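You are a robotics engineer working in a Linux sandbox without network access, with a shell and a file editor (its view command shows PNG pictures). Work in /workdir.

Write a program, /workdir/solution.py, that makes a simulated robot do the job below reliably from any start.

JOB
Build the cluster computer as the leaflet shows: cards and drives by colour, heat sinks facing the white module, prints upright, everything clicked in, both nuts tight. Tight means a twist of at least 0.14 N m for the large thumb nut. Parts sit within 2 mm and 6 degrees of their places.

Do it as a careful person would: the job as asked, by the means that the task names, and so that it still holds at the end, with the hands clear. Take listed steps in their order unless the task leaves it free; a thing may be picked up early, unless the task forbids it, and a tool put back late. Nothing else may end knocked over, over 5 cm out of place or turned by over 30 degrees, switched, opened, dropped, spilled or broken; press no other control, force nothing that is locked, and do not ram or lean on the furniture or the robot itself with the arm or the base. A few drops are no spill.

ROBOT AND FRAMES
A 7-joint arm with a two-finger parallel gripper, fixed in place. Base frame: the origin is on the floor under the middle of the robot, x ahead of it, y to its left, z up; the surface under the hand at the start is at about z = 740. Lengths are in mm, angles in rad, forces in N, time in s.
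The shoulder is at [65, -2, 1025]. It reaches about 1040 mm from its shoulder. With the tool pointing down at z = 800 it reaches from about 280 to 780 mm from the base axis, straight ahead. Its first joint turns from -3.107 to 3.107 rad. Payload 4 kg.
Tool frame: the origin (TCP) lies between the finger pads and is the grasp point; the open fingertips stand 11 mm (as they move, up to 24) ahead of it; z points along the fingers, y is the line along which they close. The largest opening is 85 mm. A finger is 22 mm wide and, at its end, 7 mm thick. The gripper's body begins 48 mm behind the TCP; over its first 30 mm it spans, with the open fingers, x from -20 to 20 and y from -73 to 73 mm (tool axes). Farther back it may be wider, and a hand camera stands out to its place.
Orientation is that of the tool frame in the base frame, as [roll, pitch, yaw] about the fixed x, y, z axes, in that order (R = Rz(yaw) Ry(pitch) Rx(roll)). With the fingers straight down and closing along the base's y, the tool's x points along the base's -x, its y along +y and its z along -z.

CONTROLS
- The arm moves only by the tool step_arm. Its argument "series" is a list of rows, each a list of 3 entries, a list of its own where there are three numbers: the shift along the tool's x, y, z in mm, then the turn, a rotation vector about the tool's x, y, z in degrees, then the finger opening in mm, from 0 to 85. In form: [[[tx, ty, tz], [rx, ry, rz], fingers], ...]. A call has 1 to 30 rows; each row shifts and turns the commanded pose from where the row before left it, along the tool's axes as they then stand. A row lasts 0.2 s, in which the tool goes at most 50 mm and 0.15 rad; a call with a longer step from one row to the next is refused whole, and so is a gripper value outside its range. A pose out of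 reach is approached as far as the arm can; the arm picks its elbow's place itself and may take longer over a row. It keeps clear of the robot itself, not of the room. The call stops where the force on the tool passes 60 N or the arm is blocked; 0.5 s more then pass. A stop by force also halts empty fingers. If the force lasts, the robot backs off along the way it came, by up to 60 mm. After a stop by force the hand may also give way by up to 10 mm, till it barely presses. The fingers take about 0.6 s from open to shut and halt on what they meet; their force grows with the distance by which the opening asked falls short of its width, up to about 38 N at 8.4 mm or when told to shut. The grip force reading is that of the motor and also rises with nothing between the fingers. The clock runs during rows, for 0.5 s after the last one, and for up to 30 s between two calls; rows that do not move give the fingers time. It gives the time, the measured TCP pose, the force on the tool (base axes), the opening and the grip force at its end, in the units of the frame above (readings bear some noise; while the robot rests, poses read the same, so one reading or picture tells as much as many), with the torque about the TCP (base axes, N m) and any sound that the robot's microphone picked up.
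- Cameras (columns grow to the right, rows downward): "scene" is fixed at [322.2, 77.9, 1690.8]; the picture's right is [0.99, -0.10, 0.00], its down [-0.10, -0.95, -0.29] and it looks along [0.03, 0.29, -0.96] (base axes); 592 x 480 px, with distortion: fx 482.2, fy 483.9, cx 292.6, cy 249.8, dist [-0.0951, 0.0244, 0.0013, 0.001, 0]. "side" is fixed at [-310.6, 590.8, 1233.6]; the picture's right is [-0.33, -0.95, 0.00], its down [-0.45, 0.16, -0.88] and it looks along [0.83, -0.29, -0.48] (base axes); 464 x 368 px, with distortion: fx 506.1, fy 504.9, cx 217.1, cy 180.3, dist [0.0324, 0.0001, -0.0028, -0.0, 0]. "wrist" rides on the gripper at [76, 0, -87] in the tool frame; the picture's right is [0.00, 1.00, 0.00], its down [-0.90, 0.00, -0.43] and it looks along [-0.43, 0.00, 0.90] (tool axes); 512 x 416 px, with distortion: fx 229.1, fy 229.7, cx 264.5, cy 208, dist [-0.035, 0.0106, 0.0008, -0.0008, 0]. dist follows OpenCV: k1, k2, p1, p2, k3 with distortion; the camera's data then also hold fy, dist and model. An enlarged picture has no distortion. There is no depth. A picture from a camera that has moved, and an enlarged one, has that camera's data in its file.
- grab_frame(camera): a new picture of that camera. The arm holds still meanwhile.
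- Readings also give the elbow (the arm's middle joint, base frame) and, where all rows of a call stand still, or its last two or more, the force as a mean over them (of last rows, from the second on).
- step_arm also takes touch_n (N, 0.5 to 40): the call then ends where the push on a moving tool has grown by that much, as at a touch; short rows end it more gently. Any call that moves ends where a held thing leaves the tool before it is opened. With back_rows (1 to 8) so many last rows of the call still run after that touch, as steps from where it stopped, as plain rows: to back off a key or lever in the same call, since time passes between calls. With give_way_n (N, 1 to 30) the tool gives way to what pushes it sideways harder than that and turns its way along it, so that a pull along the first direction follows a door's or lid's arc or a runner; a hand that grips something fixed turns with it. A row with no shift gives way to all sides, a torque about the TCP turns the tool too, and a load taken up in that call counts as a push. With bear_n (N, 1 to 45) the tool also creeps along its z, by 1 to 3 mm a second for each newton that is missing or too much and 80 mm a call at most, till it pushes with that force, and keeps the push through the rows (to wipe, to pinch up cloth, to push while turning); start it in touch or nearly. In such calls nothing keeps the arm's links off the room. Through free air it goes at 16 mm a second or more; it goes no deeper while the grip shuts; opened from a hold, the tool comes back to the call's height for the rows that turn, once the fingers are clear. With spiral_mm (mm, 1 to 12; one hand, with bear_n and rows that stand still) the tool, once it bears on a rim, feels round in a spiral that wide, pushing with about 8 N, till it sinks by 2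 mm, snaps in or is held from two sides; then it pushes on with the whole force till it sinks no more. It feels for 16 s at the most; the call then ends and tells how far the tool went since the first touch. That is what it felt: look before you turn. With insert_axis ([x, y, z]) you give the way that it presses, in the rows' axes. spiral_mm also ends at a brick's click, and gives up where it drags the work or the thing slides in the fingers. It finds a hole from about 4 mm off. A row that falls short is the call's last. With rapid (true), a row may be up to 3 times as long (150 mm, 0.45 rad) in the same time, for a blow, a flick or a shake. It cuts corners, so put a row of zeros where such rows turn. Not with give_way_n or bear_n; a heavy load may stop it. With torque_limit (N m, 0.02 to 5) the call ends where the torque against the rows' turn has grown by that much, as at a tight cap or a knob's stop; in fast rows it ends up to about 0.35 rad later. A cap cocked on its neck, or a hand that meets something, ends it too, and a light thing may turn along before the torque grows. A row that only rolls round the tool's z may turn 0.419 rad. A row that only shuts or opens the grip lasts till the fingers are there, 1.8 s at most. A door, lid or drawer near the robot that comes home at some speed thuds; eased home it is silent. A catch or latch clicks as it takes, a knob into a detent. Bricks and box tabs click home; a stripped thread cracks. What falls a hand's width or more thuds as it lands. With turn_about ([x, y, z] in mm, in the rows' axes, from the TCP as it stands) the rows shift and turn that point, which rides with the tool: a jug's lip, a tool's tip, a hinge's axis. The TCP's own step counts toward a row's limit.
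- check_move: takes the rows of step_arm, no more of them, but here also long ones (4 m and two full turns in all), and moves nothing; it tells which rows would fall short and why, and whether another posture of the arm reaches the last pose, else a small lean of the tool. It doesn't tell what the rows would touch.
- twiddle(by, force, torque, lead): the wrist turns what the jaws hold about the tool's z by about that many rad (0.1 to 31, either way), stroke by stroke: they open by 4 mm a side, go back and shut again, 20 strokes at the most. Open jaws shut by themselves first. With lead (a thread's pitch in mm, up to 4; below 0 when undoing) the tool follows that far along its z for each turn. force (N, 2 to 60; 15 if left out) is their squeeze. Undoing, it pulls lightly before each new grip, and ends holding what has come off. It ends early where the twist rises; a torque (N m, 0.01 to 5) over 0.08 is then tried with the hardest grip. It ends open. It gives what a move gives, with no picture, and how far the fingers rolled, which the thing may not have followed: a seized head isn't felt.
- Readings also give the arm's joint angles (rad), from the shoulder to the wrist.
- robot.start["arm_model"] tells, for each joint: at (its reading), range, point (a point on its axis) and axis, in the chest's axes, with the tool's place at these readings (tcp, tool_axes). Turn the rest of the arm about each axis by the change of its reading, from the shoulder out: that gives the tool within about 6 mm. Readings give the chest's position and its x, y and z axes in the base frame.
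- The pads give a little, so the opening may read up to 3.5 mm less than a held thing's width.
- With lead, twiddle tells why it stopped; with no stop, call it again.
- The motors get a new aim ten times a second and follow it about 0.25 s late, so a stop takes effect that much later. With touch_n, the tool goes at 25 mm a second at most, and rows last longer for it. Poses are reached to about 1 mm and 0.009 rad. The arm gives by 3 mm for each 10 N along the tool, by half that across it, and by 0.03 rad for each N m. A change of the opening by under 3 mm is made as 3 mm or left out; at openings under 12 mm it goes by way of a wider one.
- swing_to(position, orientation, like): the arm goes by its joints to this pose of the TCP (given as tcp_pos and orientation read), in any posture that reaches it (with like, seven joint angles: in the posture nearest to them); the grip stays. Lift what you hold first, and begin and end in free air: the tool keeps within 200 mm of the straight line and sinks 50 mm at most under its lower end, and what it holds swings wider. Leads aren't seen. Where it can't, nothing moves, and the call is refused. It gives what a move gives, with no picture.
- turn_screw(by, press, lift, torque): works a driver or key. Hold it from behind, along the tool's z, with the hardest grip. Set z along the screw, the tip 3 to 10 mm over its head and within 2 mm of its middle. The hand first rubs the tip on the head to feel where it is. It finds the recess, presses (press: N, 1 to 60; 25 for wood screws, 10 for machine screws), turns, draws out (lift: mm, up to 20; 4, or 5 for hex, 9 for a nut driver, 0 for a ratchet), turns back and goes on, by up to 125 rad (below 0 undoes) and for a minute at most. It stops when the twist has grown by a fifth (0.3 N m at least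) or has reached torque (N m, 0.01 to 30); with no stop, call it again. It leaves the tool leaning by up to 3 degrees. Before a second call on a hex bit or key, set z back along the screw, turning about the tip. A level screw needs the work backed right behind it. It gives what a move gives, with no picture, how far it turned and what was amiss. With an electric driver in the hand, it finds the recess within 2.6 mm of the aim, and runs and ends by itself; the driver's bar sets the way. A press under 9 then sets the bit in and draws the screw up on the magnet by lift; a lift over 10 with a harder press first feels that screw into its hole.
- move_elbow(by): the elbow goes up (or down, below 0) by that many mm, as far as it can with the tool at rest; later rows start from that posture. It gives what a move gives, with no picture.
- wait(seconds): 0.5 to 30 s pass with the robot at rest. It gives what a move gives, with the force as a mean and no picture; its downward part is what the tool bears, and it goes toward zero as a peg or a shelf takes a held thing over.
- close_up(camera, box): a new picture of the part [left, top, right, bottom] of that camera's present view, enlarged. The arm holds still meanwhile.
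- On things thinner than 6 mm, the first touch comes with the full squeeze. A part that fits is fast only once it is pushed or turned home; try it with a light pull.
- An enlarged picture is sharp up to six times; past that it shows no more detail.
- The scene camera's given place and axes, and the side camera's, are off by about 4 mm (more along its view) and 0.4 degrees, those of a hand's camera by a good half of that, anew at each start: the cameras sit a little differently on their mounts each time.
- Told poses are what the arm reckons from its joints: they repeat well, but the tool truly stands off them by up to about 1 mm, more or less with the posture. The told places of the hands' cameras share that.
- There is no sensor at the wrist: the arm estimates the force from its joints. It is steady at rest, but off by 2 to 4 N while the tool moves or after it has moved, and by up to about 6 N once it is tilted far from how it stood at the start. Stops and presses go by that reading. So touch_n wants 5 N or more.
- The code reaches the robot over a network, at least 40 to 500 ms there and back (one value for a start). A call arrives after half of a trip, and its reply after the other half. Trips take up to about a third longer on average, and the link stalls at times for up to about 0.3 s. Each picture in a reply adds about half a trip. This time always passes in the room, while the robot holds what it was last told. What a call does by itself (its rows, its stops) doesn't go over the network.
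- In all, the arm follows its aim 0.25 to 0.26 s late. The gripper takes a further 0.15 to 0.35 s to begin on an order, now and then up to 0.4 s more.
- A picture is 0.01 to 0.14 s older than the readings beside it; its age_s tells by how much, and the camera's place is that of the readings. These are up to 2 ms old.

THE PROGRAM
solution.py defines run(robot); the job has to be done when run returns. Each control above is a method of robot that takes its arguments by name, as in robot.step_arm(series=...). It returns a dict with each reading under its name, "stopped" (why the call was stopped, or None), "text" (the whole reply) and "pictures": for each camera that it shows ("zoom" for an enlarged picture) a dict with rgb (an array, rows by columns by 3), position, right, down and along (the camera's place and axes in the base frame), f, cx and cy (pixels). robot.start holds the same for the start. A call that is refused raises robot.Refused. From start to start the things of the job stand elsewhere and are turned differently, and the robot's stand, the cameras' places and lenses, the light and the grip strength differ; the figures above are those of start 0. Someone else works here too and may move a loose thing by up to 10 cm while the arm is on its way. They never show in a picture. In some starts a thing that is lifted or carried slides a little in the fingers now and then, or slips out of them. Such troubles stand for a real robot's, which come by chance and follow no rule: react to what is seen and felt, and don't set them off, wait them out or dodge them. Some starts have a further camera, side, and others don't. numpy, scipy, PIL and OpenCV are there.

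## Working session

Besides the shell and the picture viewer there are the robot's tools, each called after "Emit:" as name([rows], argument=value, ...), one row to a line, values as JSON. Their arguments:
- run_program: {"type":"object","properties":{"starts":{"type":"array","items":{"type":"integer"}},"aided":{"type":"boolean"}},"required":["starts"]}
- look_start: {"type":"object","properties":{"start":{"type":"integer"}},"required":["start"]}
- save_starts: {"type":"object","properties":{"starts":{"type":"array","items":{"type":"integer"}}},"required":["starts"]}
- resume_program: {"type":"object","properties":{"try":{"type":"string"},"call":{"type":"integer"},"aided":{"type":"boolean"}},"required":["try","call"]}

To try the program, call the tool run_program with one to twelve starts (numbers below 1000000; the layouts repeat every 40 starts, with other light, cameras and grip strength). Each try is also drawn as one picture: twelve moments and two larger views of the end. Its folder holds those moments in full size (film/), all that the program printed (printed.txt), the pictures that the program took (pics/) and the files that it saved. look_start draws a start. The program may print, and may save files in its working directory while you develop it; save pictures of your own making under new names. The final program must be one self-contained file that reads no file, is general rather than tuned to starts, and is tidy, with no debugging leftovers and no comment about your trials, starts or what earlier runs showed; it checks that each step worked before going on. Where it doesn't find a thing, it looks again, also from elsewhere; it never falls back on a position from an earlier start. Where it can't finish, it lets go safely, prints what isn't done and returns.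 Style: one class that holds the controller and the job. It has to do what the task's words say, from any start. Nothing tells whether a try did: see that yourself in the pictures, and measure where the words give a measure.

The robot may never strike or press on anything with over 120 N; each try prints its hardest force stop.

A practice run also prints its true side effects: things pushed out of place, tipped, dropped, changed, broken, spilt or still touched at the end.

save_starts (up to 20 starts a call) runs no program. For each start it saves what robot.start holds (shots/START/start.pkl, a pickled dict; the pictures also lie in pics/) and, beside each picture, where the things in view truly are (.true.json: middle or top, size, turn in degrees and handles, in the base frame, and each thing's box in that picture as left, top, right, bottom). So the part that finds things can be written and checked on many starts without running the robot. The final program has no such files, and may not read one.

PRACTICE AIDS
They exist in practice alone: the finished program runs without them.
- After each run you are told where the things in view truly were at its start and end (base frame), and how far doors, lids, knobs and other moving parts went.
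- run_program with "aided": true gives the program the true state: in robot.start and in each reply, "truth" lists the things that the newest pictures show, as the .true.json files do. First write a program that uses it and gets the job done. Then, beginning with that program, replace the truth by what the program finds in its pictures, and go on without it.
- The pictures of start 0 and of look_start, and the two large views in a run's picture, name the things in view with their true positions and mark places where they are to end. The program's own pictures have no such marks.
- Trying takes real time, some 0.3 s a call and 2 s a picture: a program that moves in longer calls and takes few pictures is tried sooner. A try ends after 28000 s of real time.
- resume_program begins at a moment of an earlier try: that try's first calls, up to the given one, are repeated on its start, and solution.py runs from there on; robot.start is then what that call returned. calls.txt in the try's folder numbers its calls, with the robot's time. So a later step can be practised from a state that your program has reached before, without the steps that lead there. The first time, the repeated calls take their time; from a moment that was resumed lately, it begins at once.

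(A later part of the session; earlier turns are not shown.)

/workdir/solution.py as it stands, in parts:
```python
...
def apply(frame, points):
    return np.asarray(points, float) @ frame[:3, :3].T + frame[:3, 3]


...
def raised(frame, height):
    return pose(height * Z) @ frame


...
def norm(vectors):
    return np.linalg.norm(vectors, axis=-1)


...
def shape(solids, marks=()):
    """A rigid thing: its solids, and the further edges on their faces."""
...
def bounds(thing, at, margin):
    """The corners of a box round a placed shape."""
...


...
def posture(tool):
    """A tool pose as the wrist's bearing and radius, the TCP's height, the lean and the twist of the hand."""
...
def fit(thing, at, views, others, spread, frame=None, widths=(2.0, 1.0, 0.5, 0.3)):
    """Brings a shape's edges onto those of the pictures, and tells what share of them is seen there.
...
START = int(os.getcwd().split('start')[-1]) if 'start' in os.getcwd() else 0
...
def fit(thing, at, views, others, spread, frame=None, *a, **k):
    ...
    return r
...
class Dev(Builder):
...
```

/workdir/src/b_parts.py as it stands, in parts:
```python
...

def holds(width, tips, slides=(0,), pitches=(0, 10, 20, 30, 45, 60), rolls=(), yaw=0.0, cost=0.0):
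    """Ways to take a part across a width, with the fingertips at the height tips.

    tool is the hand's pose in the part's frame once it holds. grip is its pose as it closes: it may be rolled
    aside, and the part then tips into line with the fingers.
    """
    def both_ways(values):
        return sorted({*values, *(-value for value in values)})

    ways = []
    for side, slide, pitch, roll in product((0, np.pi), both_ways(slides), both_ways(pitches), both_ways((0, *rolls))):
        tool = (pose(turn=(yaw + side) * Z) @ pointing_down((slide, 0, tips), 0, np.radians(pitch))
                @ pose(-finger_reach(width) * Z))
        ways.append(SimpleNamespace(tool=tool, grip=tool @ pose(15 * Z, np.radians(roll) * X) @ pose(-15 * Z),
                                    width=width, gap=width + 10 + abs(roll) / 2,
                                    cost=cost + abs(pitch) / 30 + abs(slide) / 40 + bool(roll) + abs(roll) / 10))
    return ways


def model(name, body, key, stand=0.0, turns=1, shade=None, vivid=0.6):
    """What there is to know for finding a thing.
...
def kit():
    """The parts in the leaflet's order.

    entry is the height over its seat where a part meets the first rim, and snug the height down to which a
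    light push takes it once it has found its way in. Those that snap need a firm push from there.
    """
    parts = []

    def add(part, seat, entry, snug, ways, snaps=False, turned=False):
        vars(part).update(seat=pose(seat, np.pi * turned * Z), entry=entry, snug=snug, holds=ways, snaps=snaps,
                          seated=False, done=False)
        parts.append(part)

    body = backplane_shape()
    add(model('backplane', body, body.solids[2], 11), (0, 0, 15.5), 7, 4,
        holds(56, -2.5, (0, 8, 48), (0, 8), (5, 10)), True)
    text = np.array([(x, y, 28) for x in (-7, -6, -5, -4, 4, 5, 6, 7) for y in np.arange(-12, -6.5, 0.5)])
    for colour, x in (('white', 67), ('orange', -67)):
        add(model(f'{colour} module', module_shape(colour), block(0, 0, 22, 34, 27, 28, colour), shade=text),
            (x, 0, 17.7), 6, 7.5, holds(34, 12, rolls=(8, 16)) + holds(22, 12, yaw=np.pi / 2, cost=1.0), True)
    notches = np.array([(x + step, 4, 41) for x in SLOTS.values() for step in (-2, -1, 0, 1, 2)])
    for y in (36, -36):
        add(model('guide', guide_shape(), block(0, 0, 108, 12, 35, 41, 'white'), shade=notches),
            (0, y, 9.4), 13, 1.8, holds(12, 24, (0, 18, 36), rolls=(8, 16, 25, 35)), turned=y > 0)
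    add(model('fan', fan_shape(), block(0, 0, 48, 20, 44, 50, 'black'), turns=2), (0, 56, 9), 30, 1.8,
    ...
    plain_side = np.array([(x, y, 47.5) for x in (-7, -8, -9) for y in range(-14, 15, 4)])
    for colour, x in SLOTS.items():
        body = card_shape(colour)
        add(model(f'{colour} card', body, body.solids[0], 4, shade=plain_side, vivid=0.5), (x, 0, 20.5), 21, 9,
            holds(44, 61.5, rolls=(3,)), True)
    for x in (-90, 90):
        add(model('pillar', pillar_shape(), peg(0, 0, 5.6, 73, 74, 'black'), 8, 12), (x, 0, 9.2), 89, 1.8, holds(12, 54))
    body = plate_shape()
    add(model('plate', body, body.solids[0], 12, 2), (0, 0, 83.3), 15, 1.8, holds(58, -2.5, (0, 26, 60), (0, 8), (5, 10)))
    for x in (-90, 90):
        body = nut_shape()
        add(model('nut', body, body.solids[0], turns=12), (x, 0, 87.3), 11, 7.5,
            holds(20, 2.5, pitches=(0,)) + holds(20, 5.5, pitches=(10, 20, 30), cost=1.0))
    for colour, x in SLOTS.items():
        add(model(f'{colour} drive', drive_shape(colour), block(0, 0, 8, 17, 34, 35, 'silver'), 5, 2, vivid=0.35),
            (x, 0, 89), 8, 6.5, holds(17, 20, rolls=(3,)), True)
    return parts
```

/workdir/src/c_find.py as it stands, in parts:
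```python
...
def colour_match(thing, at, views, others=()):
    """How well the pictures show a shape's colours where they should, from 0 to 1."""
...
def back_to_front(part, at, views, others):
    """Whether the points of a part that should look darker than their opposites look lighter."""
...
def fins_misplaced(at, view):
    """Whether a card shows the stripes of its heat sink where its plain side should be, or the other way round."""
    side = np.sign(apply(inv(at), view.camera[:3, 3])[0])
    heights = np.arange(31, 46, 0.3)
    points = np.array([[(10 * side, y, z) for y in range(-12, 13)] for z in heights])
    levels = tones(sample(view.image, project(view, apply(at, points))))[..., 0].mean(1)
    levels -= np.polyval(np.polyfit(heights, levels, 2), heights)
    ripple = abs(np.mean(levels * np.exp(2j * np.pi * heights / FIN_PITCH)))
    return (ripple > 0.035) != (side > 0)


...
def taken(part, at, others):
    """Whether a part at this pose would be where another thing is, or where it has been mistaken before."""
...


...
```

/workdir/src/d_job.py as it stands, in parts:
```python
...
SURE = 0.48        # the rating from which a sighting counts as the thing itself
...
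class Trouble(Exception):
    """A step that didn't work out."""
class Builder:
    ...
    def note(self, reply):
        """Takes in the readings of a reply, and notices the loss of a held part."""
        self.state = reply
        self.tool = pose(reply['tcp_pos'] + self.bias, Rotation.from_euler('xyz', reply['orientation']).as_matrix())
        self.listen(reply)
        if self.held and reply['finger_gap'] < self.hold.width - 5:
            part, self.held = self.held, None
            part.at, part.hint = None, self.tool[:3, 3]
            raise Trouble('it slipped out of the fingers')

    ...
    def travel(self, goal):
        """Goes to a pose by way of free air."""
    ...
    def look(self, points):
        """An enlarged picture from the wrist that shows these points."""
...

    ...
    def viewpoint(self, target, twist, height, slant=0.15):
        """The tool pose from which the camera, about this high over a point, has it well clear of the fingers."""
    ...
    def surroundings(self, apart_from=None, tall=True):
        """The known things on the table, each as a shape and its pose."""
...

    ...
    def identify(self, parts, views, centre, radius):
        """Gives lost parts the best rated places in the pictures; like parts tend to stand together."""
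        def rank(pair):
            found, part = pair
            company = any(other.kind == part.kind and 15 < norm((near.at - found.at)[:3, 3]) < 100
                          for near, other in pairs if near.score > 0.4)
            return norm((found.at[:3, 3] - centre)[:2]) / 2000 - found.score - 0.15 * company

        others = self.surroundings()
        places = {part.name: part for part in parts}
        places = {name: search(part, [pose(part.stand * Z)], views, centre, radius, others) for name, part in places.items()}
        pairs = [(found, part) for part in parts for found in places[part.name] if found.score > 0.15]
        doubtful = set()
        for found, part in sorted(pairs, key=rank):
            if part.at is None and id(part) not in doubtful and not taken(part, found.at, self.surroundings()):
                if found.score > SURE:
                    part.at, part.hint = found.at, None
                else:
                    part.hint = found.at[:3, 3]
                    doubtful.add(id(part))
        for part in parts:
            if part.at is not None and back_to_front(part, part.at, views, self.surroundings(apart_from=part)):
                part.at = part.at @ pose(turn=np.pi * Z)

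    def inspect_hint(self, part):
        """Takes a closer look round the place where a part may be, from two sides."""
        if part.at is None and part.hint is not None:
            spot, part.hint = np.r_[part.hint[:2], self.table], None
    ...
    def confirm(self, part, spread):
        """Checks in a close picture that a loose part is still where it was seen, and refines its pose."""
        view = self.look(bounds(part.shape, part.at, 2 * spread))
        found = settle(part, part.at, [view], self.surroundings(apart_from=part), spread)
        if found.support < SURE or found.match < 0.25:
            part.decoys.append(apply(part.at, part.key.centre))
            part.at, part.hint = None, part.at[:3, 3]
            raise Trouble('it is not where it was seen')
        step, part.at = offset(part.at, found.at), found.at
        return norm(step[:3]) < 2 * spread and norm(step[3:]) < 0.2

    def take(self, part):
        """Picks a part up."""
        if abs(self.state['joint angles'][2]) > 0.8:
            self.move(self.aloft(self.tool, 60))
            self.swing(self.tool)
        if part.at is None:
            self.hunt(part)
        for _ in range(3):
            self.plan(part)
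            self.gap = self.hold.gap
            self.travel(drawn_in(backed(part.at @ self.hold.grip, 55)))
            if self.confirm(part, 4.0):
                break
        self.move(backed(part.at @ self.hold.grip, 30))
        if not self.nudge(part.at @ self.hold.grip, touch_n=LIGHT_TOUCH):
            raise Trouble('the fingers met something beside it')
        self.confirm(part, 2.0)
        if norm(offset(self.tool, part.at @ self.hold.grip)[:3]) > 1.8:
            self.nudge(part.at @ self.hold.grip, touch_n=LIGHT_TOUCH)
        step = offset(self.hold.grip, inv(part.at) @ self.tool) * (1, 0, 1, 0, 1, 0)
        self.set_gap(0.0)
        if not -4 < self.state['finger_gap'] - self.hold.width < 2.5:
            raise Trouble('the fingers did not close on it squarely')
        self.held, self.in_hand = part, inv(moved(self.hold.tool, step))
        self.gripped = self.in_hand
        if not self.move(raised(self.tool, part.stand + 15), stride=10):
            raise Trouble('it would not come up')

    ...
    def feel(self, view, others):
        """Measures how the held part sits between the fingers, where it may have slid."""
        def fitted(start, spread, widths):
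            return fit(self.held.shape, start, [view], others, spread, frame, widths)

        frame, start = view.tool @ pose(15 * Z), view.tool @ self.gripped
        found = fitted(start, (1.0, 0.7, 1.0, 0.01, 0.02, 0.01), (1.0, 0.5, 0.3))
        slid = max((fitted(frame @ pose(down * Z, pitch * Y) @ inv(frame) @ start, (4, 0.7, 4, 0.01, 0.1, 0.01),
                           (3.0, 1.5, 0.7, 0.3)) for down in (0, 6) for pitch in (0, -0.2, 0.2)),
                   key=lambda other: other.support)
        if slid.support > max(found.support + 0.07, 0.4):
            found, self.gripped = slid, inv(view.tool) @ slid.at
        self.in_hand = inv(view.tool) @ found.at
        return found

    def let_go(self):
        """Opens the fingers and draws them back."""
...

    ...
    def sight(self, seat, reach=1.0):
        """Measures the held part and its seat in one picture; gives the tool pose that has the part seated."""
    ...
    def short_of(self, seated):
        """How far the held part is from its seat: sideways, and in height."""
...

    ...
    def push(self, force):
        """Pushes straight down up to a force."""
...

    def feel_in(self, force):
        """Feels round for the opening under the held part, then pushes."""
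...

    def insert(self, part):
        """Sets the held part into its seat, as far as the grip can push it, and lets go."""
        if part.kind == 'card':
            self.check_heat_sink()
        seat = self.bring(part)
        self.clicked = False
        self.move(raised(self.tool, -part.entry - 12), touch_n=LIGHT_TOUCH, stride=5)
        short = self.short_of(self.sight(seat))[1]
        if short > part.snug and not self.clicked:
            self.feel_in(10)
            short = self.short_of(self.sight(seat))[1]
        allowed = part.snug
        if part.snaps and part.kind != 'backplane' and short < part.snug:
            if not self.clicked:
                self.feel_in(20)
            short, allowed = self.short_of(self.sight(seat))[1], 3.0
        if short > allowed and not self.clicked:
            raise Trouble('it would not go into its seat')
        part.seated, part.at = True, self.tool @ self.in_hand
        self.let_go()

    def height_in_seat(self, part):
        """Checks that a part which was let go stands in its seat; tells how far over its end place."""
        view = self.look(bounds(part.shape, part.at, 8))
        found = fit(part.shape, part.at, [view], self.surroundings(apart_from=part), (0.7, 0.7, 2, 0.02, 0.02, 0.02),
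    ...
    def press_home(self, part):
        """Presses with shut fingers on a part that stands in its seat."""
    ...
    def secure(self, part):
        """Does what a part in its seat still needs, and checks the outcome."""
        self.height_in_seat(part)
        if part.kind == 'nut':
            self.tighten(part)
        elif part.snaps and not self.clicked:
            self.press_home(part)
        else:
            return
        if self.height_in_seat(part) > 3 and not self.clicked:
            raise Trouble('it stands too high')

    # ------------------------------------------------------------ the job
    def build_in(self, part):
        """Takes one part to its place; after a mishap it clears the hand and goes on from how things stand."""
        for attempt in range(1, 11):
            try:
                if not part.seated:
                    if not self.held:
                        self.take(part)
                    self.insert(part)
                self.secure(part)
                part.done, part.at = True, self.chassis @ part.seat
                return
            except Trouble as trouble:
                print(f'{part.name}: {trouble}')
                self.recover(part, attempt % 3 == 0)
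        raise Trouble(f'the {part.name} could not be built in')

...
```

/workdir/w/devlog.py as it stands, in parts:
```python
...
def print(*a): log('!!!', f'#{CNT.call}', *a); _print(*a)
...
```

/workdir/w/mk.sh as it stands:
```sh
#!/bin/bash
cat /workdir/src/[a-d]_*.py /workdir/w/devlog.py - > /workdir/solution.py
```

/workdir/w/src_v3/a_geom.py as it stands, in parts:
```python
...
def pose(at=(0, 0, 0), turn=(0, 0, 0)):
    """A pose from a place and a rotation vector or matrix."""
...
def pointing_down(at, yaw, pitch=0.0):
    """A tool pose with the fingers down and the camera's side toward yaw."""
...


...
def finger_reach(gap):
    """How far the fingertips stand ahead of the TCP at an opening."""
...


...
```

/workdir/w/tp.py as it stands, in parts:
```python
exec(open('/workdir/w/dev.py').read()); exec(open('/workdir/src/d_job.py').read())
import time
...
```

```bash
cd /workdir; grep -n -B6 -A8 "slipped" runs/023_start210/log.txt | cut -c1-200 | head -30; grep -H -E "SLID|slipped|not where|left the|thud" runs/02[1-4]*/log.txt | cut -c1-170 | sed 's/runs.//; s/log.txt//' | head -40
```

```text
45-  #45 move [233.2 288.2 768.3 -70.    7.5] miss [-0.46 -0.1   0.68  0.01 -0.01  0.11] {'touch_n': 8.0} F [0.0, -0.2, 1.3] gap 66.1 t=98.2 
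46-    confirm pic46 step [-0.22  0.2   0.14 -0.21 -0.03 -0.  ] sup 0.69 match 0.62 n 468 at [231.5 289.5 751.4 109.9   7.6]
47-  #47 move [233.1 288.6 767.7 -70.1   7.6] miss [-0.34 -0.43 -0.43  0.14 -0.   -0.06]  F [-0.1, -0.4, 1.6] gap 56.0 t=100.9 
48-  #48 move [233.4 289.  794.1 -70.    7.6] miss [ 0.35  0.23  0.07  0.12 -0.    0.06]  F [-0.2, 0.3, -2.5] gap 56.0 t=102.3 
49-  #49 says stopped in row 5: the held thing left the tool; the commanded pose is now the measured one
50-  #49 move [368.8 335.2 879.7 132.4   0.1] miss [  54.75 -124.61   -7.41  -10.34    2.02 -166.72]  F [-0.1, 0.5, -0.6] gap 40.3 t=104.2 STOP
51:!!! #49 backplane: it slipped out of the fingers
52-== saved c49 at call 49 t=104.2 real 128 cpu 28 joints [1.196, 0.309, 0.374, 2.112, -0.347, 0.77, -1.642]
53-  #50 move [239.9 291.5 887.2 -60.7   7.3] miss [-0.09 -0.05  0.01 -0.   -0.    0.  ]  F [0.0, 0.0, -0.7] gap 61.9 t=106.0 
54-  #51 move [241.4 292.4 932.2 -60.7   7.3] miss [-0.04  0.41  0.19  0.12 -0.    0.06]  F [0.3, 0.0, -0.5] gap 61.9 t=107.4 
55-  #52 move [210.9 288.  962.3   6.7   0. ] miss [ 0.46  0.3  -0.46 -0.09  0.   -0.07]  F [0.5, -1.3, -0.8] gap 61.9 t=110.6 
56-  #55 move [249.9 264.  962.4 109.9   0. ] miss [ 0.46  0.33 -0.17 -0.32  0.   -0.01]  F [1.0, 0.6, 0.6] gap 61.9 t=115.6 
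57-    search backplane 0.65 (0.65/0.83) [233. 292. 108.] | 0.09 (0.42/0.12) [243. 265. -70.] | 0.08 (0.42/0.11) [244. 267. -67.]
58-    plan 56 [-0.   -0.   17.16] cost 0.00 gap 66.0 [  0.88 348.12 767.71   0.16   0.04  -2.13] 0.7s
59-  #58 move [241.7 292.9 822.3 -71.9   9.6] miss [ 0.73  0.25 -0.11 -0.36 -0.09 -0.28]  F [-0.6, 2.8, 0.6] gap 66.1 t=127.0 
023_start210/:  #49 says stopped in row 5: the held thing left the tool; the commanded pose is now the measured one
023_start210/:!!! #49 backplane: it slipped out of the fingers
024_start259/:    feel pic309 sup 0.54 wide 0.73 n 246 in hand [-1.42 -0.48 -0.51 -0.16  5.12 -0.25] SLID
024_start259/:    feel pic318 sup 0.51 wide 0.73 n 240 in hand [-2.68 -0.43  0.41 -0.3  10.29 -0.47] SLID
024_start260/:!!! #60 white module: it is not where it was seen
024_start260/:    feel pic452 sup 0.65 wide 0.76 n 30 in hand [ 1.01 -0.13  0.66  0.03 -3.38 -0.01] SLID
024_start261/:!!! #47 backplane: it slipped out of the fingers
024_start261/:  #62 says stopped in row 3: the held thing left the tool; the commanded pose is now the measured one
024_start261/:!!! #62 backplane: it slipped out of the fingers
024_start261/:!!! #82 backplane: the chassis is not where it was
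024_start261/:!!! #101 backplane: the chassis is not where it was
024_start261/:!!! #107 backplane: the chassis is not where it was
024_start261/:!!! #113 backplane: the chassis is not where it was
024_start261/:!!! #140 backplane: the chassis is not where it was
024_start261/:!!! #146 backplane: the chassis is not where it was
024_start261/:  #160 says stopped in row 3: the held thing left the tool; the commanded pose is now the measured one
024_start261/:!!! #160 backplane: it slipped out of the fingers
024_start263/:    feel pic245 sup 0.67 wide 0.76 n 123 in hand [-1.54 -0.12 -3.34 -0.01 -0.2  -0.04] SLID
024_start272/:!!! #59 white module: it is not where it was seen
024_start272/:    feel pic133 sup 0.62 wide 0.79 n 104 in hand [-1.44 -0.06 -4.62 -0.2   0.04 -0.  ] SLID
024_start272/:    feel pic159 sup 0.58 wide 0.70 n 82 in hand [-1.27 -0.03  2.06 -0.15  6.53  0.  ] SLID
024_start272/:    feel pic163 sup 0.65 wide 0.77 n 68 in hand [ 0.17  0.21  1.17 -0.42  0.1   0.16] SLID
024_start272/:    feel pic221 sup 0.44 wide 0.73 n 122 in hand [-0.5   0.01 -5.64  0.    0.01  0.  ] SLID
```

```bash
cd /workdir; head -30 runs/023_start210/calls.txt | tail -5; for f in runs/024*/log.txt runs/023*/log.txt; do awk '/=====/{n=$3" "$4} /confirm pic/{match($0,/sup [0-9.]+ match [0-9.]+/); print n, substr($0,RSTART,RLENGTH)}' $f; done | sed -E 's/^(red|yellow|green|blue|white|orange) //' | awk '{k=$1; s[k]=s[k]" "$(NF-2)} END{for(k in s) print k, s[k]}' | python3 -c "
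import sys
for l in sys.stdin:
    k,*v=l.split(); v=sorted(map(float,v)); print(k,len(v),v[:6],v[len(v)//2])"
```

```text
26 43.1 s close_up
27 45.5 s step_arm
28 45.8 s close_up
29 46.3 s close_up
30 71.0 s step_arm
backplane 30 [0.58, 0.59, 0.61, 0.61, 0.63, 0.63] 0.66
pillar 28 [0.75, 0.75, 0.75, 0.76, 0.76, 0.77] 0.79
fan 14 [0.66, 0.74, 0.75, 0.75, 0.75, 0.76] 0.77
guide 28 [0.65, 0.71, 0.72, 0.73, 0.74, 0.74] 0.79
nut 28 [0.81, 0.81, 0.81, 0.81, 0.81, 0.81] 0.82
drive 56 [0.76, 0.77, 0.78, 0.78, 0.78, 0.78] 0.79
plate 14 [0.76, 0.78, 0.78, 0.79, 0.79, 0.79] 0.79
module 31 [0.18, 0.27, 0.8, 0.8, 0.8, 0.81] 0.82
card 56 [0.64, 0.65, 0.65, 0.65, 0.67, 0.68] 0.74
```

```bash
cd /workdir; cp -r src w/src_v4; python3 - <<'E'
import re
def sub(f,a,b):
    s=open(f).read(); assert s.count(a)==1,(f,a,s.count(a)); open(f,'w').write(s.replace(a,b))
B='src/b_parts.py'; C='src/c_find.py'; D='src/d_job.py'
sub(B,'''def holds(width, tips, slides=(0,), pitches=(0, 10, 20, 30, 45, 60), rolls=(), yaw=0.0, cost=0.0):
    """Ways to take a part across a width, with the fingertips at the height tips.
''','''def holds(width, tips, slides=(0,), shifts=(0,), pitches=(0, 10, 20, 30, 45, 60), rolls=(), yaw=0.0, cost=0.0):
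    """Ways to take a part across a width, with the fingertips at the height tips.

    slides move the hand along its pads, and shifts along the line on which they close.''')
sub(B,'''    for side, slide, pitch, roll in product((0, np.pi), both_ways(slides), both_ways(pitches), both_ways((0, *rolls))):
        tool = (pose(turn=(yaw + side) * Z) @ pointing_down((slide, 0, tips), 0, np.radians(pitch))
                @ pose(-finger_reach(width) * Z))
        ways.append(SimpleNamespace(tool=tool, grip=tool @ pose(15 * Z, np.radians(roll) * X) @ pose(-15 * Z),
                                    width=width, gap=width + 10 + abs(roll) / 2,
                                    cost=cost + abs(pitch) / 30 + abs(slide) / 40 + bool(roll) + abs(roll) / 10))
''','''    for side, (slide, shift, pitch, roll) in product((0, np.pi),
                                                     product(*map(both_ways, (slides, shifts, pitches, (0, *rolls))))):
        tool = (pose(turn=(yaw + side) * Z) @ pointing_down((slide, shift, tips), 0, np.radians(pitch))
                @ pose(-finger_reach(width) * Z))
        ways.append(SimpleNamespace(tool=tool, grip=tool @ pose(15 * Z, np.radians(roll) * X) @ pose(-15 * Z),
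                                    width=width, gap=width + (10 if width > 10 else 8) + abs(roll) / 2,
                                    cost=cost + abs(pitch) / 30 + np.hypot(slide, shift) / 40 + bool(roll) + abs(roll) / 10))
''')
sub(B,'''    add(model('backplane', body, body.solids[2], 11), (0, 0, 15.5), 7, 4,
        holds(56, -2.5, (0, 8, 48), (0, 8), (5, 10)), True)
''','''    by_sockets = [way for pitch in (0, 10, 20, 30)
                  for way in holds(9, 3.5 + pitch / 8, shifts=(13, 39), pitches=(pitch,), yaw=np.pi / 2)
                  + holds(46, 3.5 + pitch / 8, (0, 26), pitches=(pitch,), cost=0.6)]
    add(model('backplane', body, body.solids[2], 11), (0, 0, 15.5), 7, 4, by_sockets, True)
''')
sub(B,'''    add(model('plate', body, body.solids[0], 12, 2), (0, 0, 83.3), 15, 1.8, holds(58, -2.5, (0, 26, 60), (0, 8), (5, 10)))
''','''    add(model('plate', body, body.solids[0], 12, 2), (0, 0, 83.3), 15, 4,
        holds(58, -5, (0, 26, 60), pitches=(0, 10, 20)) + holds(58, 0.7, (0, 26, 60), pitches=(0,), cost=2.0))
''')
sub(C,'ripple > 0.035','ripple > 0.02')
E
grep -n "holds(" src/b_parts.py; (cd w; timeout 560 python3 tp.py $(seq 0 19) > tp_a.txt 2>&1 & timeout 560 python3 tp.py $(seq 20 39) > tp_b.txt 2>&1; wait; cat tp_a.txt tp_b.txt | cut -c1-260)
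```

```text
91:def holds(width, tips, slides=(0,), shifts=(0,), pitches=(0, 10, 20, 30, 45, 60), rolls=(), yaw=0.0, cost=0.0):
139:                  for way in holds(9, 3.5 + pitch / 8, shifts=(13, 39), pitches=(pitch,), yaw=np.pi / 2)
140:                  + holds(46, 3.5 + pitch / 8, (0, 26), pitches=(pitch,), cost=0.6)]
145:            (x, 0, 17.7), 6, 7.5, holds(34, 12, rolls=(8, 16)) + holds(22, 12, yaw=np.pi / 2, cost=1.0), True)
149:            (0, y, 9.4), 13, 1.8, holds(12, 24, (0, 18, 36), rolls=(8, 16, 25, 35)), turned=y > 0)
151:        holds(50, 28, rolls=(6, 12), yaw=np.pi / 2) + holds(20, 42, rolls=(8, 16), cost=3.0))
156:            holds(44, 61.5, rolls=(3,)), True)
158:        add(model('pillar', pillar_shape(), peg(0, 0, 5.6, 73, 74, 'black'), 8, 12), (x, 0, 9.2), 89, 1.8, holds(12, 54))
161:        holds(58, -5, (0, 26, 60), pitches=(0, 10, 20)) + holds(58, 0.7, (0, 26, 60), pitches=(0,), cost=2.0))
165:            holds(20, 2.5, pitches=(0,)) + holds(20, 5.5, pitches=(10, 20, 30), cost=1.0))
168:            (x, 0, 89), 8, 6.5, holds(17, 20, rolls=(3,)), True)
0 0 r=507 rel=6 backplane c0.6 roll0 lean0 | guide c0.5 roll0 lean0 3s
1 2 r=467 rel=-1 backplane c0.3 roll-4 lean0 | plate c0.7 roll0 lean0 5s
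2 2 r=512 rel=-24 backplane c0.3 roll-4 lean0 | guide c1.6 roll0 lean20 4s
3 2 r=579 rel=-4 bp tilt 6 | backplane c0.3 roll-4 lean0 | guide c0.5 roll0 lean0 | guide c1.2 roll0 lean10 | pillar c0.3 roll0 lean10 | pillar c0.3 roll0 lean10 9s
4 1 r=518 rel=-9 backplane c0.6 roll0 lean0 3s
5 2 r=477 rel=-13 bp tilt 8 | backplane c0.3 roll-4 lean0 3s
6 1 r=477 rel=-21 backplane c0.3 roll-4 lean0 3s
7 1 r=508 rel=-2 bp tilt 7 | backplane c0.6 roll0 lean0 | guide c0.9 roll0 lean0 5s
8 2 r=467 rel=-1 backplane c0.6 roll0 lean0 | guide c0.5 roll0 lean0 6s
9 0 r=583 rel=-16 backplane c0.3 roll-4 lean0 | guide c0.3 roll0 lean10 | guide c3.0 roll16 lean16 | fan c0.3 roll0 lean10 | pillar c0.3 roll0 lean10 | pillar c0.7 roll0 lean20 9s
10 2 r=457 rel=-4 bp tilt 7 | backplane c0.3 roll-4 lean0 3s
11 0 r=508 rel=-23 bp tilt 13 | backplane c0.3 roll-4 lean0 3s
12 2 r=515 rel=-20 backplane c0.3 roll-4 lean0 4s
13 2 r=587 rel=5 bp tilt 5 | backplane c0.3 roll-4 lean0 | guide c0.3 roll0 lean10 | fan c0.3 roll0 lean10 4s
14 2 r=573 rel=-18 bp tilt 14 | backplane c0.7 roll-4 lean10 | guide c1.9 roll0 lean30 | guide c0.5 roll0 lean0 | pillar c0.3 roll0 lean10 | pillar c0.3 roll0 lean10 6s
15 0 r=423 rel=-15 bp tilt 5 | backplane c0.3 roll-4 lean0 3s
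16 2 r=458 rel=-4 backplane c0.3 roll-4 lean0 | guide c0.5 roll0 lean0 | guide c0.5 roll0 lean0 5s
17 2 r=538 rel=-15 bp tilt 7 | backplane c0.3 roll-4 lean0 | guide c0.5 roll0 lean0 | pillar c0.3 roll0 lean10 6s
18 2 r=526 rel=-17 backplane c0.3 roll-4 lean0 | guide c0.5 roll0 lean0 | guide c1.1 roll0 lean20 | pillar c0.3 roll0 lean10 | pillar c0.3 roll0 lean10 | yellow drive c2.3 roll3 lean30 10s
19 2 r=510 rel=-16 bp tilt 11 | backplane c0.3 roll-4 lean0 | guide c1.8 roll8 lean8 5s
20 2 r=570 rel=-15 bp tilt 5 | backplane c0.3 roll-4 lean0 | guide c1.1 roll0 lean20 | guide c2.6 roll16 lean16 6s
21 2 r=505 rel=-20 bp tilt 19 | backplane c0.3 roll-4 lean0 | guide c0.5 roll0 lean0 | guide c2.6 roll16 lean16 6s
22 2 r=401 rel=5 bp tilt 7 | backplane c0.3 roll-4 lean0 5s
23 1 r=564 rel=-11 backplane c0.3 roll-4 lean0 | guide c1.8 roll8 lean8 3s
24 2 r=536 rel=-13 backplane c0.3 roll-4 lean0 | guide c0.9 roll0 lean0 5s
25 1 r=546 rel=-8 bp tilt 7 | backplane c0.3 roll-4 lean0 | guide c0.8 roll0 lean10 4s
26 2 r=481 rel=-13 backplane c0.3 roll-4 lean0 3s
27 1 r=495 rel=-12 backplane c0.3 roll-4 lean0 3s
28 2 r=538 rel=166 bp tilt 6 | backplane c0.6 roll0 lean0 | guide c0.9 roll0 lean0 | guide c0.9 roll0 lean0 5s
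29 2 r=418 rel=-1 bp tilt 5 | backplane c0.3 roll-4 lean0 5s
30 2 r=406 rel=-10 backplane c0.3 roll-4 lean0 | guide c0.9 roll0 lean0 5s
31 2 r=536 rel=-10 backplane c0.3 roll-4 lean0 | white module c0.7 roll0 lean20 | guide c0.9 roll0 lean0 | yellow drive c0.3 roll0 lean10 5s
32 2 r=571 rel=-6 backplane c0.6 roll0 lean0 | fan c1.6 roll6 lean6 4s
33 0 r=525 rel=-10 bp tilt 6 | backplane c0.3 roll-4 lean0 | guide c2.2 roll8 lean8 5s
34 2 r=492 rel=-20 bp tilt 7 | backplane c0.6 roll0 lean0 3s
35 2 r=523 rel=-17 backplane c0.3 roll-4 lean0 | guide c0.5 roll0 lean0 4s
36 1 r=400 rel=-5 backplane c0.3 roll-4 lean0 3s
37 2 r=504 rel=-3 bp tilt 7 | backplane c0.3 roll-4 lean0 | guide c0.3 roll0 lean10 6s
38 2 r=485 rel=-3 bp tilt 8 | backplane c0.3 roll-4 lean0 2s
39 2 r=584 rel=-20 bp tilt 6 | backplane c0.6 roll0 lean0 | guide c1.1 roll0 lean20 | guide c1.1 roll0 lean20 | pillar c0.3 roll0 lean10 8s
```

```bash
cd /workdir; python3 - <<'E'
def sub(f,a,b):
    s=open(f).read(); assert s.count(a)==1,(f,a,s.count(a)); open(f,'w').write(s.replace(a,b))
B='src/b_parts.py'; C='src/c_find.py'; D='src/d_job.py'
sub(D,'''        if self.held and reply['finger_gap'] < self.hold.width - 5:
''','''        if self.held and (reply['finger_gap'] < self.hold.width - 5 or 'left the tool' in (reply['stopped'] or '')):
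''')
sub(D,'''        if found.support < SURE or found.match < 0.25:
''','''        if found.support < 0.53 or found.match < 0.25:
''')
sub(D,'''        for part in parts:
            if part.at is not None and back_to_front(part, part.at, views, self.surroundings(apart_from=part)):
                part.at = part.at @ pose(turn=np.pi * Z)
''','''        for part in parts:
            if part.at is not None and back_to_front(part, part.at, views, self.surroundings(apart_from=part)):
                part.at = part.at @ pose(turn=np.pi * Z)
            if all(other.at is not None for other in parts if other.name == part.name) and not part.decoys:
                part.decoys = [apply(found.at, part.key.centre) for found in places[part.name]
                               if norm((found.at - part.at)[:3, 3]) > 30 and not taken(part, found.at, self.surroundings())]
''')
sub(D,'''            raise Trouble('the fingers met something beside it')
        self.confirm(part, 2.0)''','''            self.hold.cost += 1
            raise Trouble('the fingers met something beside it')
        self.confirm(part, 2.0)''')
sub(D,'''(4, 0.7, 4, 0.01, 0.1, 0.01),''','''(4, 0.7, 4, 0.04, 0.1, 0.01),''')
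sub(D,'''        allowed = part.snug
        if part.snaps and part.kind != 'backplane' and short < part.snug:
            if not self.clicked:
                self.feel_in(20)
            short, allowed = self.short_of(self.sight(seat))[1], 3.0
        if short > allowed and not self.clicked:
''','''        allowed = part.snug
        if part.snap and short < part.snug and not self.clicked:
            grip = self.in_hand
            self.push(part.snap)
            if not self.clicked:
                short = self.short_of(self.sight(seat))[1]
                if short > 3 and norm((self.in_hand - grip)[:3, 3]) < 2.5:
                    self.feel_in(part.snap)
                    short, allowed = self.short_of(self.sight(seat))[1], 3.0
        if short > allowed and not self.clicked:
''')
sub(D,'''        part.seated, part.at = True, self.tool @ self.in_hand
        self.let_go()

    def height_in_seat(self, part):
        """Checks that a part which was let go stands in its seat; tells how far over its end place."""
''','''        part.seated, part.at = True, self.chassis @ part.seat if self.clicked else self.tool @ self.in_hand
        self.let_go()

    def check_seat(self, part):
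        """Looks whether a part that was lost over its seat has dropped into it."""
        seat = self.chassis @ part.seat
        if part.at is None and part.hint is not None and norm((part.hint - seat[:3, 3])[:2]) < 50:
            self.travel(self.viewpoint(apply(seat, part.shape.middle), np.clip(posture(self.tool)[5], -2, 2), 220, 0.35))
            view, others = self.look(bounds(part.shape, seat, 12)), self.surroundings()
            found = max((fit(part.shape, raised(seat, height), [view], others, (0.7, 0.7, 2, 0.02, 0.02, 0.02))
                         for height in (0, part.snug - 1.5)), key=lambda found: found.support)
            if found.support > 0.53 and colour_match(part.shape, found.at, [view], others) > 0.25:
                part.seated, part.at, part.hint = True, found.at, None

    def height_in_seat(self, part):
        """Checks that a part which was let go stands in its seat; tells how far over its end place."""
''')
sub(D,'''        elif part.snaps and not self.clicked:
            self.press_home(part)
        else:
            return
        if self.height_in_seat(part) > 3 and not self.clicked:
            raise Trouble('it stands too high')
''','''        elif part.snap and not self.clicked:
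            self.press_home(part)
        else:
            return
        height = self.height_in_seat(part)
        if height > 3 and not self.clicked:
            part.seated, part.at = part.kind == 'nut', raised(self.chassis @ part.seat, height)
            raise Trouble('it stands too high')
''')
sub(D,'''            try:
                if not part.seated:
''','''            try:
                self.check_seat(part)
                if not part.seated:
''')
sub(D,'''        """Picks a part up."""
''','''        """Picks a part up."""
        self.clicked = False
''')
sub(B,'''    light push takes it once it has found its way in. Those that snap need a firm push from there.''','''    light push takes it once it has found its way in. snap is the push (N) that clicks it home from there.''')
sub(B,'''ways, snaps=False, turned=False):''','''ways, snap=0, turned=False):''')
sub(B,'''holds=ways, snaps=snaps,''','''holds=ways, snap=snap,''')
sub(B,'by_sockets, True)','by_sockets, 32)')
sub(B,'cost=1.0), True)','cost=1.0), 21)')
sub(B,'holds(44, 61.5, rolls=(3,)), True)','holds(44, 61.5, rolls=(3,)), 21)')
sub(B,'(x, 0, 89), 8, 6.5, holds(17, 20, rolls=(3,)), True)','(x, 0, 89), 8, 8, holds(17, 20, rolls=(3,)), 17)')
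E
cat > w/quick.py <<'E'
class Quick(Dev):
    def tighten(s, part):
        if START % 4 == 0 and part is s.parts[13]: return Dev.tighten(s, part)
        s.clicked = True
E
tail -12 runs/024_start261/solution.py
```

```text
    def calibrate(s):
        Builder.calibrate(s); log('calibrated', pp(s.chassis), deg(offset(np.eye(4), s.camera_error)), s.mat)
    def survey(s):
        log('survey'); Builder.survey(s); log('  leaflets', [pp(l[1]) for l in s.leaflets], 'unknown', [p.name for p in s.parts if p.at is None])
def guarded(f):
    try: f()
    except Exception: log(traceback.format_exc()); _print('EXC', traceback.format_exc().splitlines()[-1])
class Quick(Dev):
    def tighten(s, part):
        if START % 3 == 0 and part is s.parts[13]: Dev.tighten(s, part)
        else: s.clicked = True
def run(robot): b = Quick(robot); guarded(b.build); guarded(b.orbit)
```

```bash
cd /workdir; (cat w/quick.py; echo 'def run(robot): b = Quick(robot); guarded(b.build)') | w/mk.sh; python3 -c "import ast;ast.parse(open('solution.py').read())"
```

```text
(no output)
```

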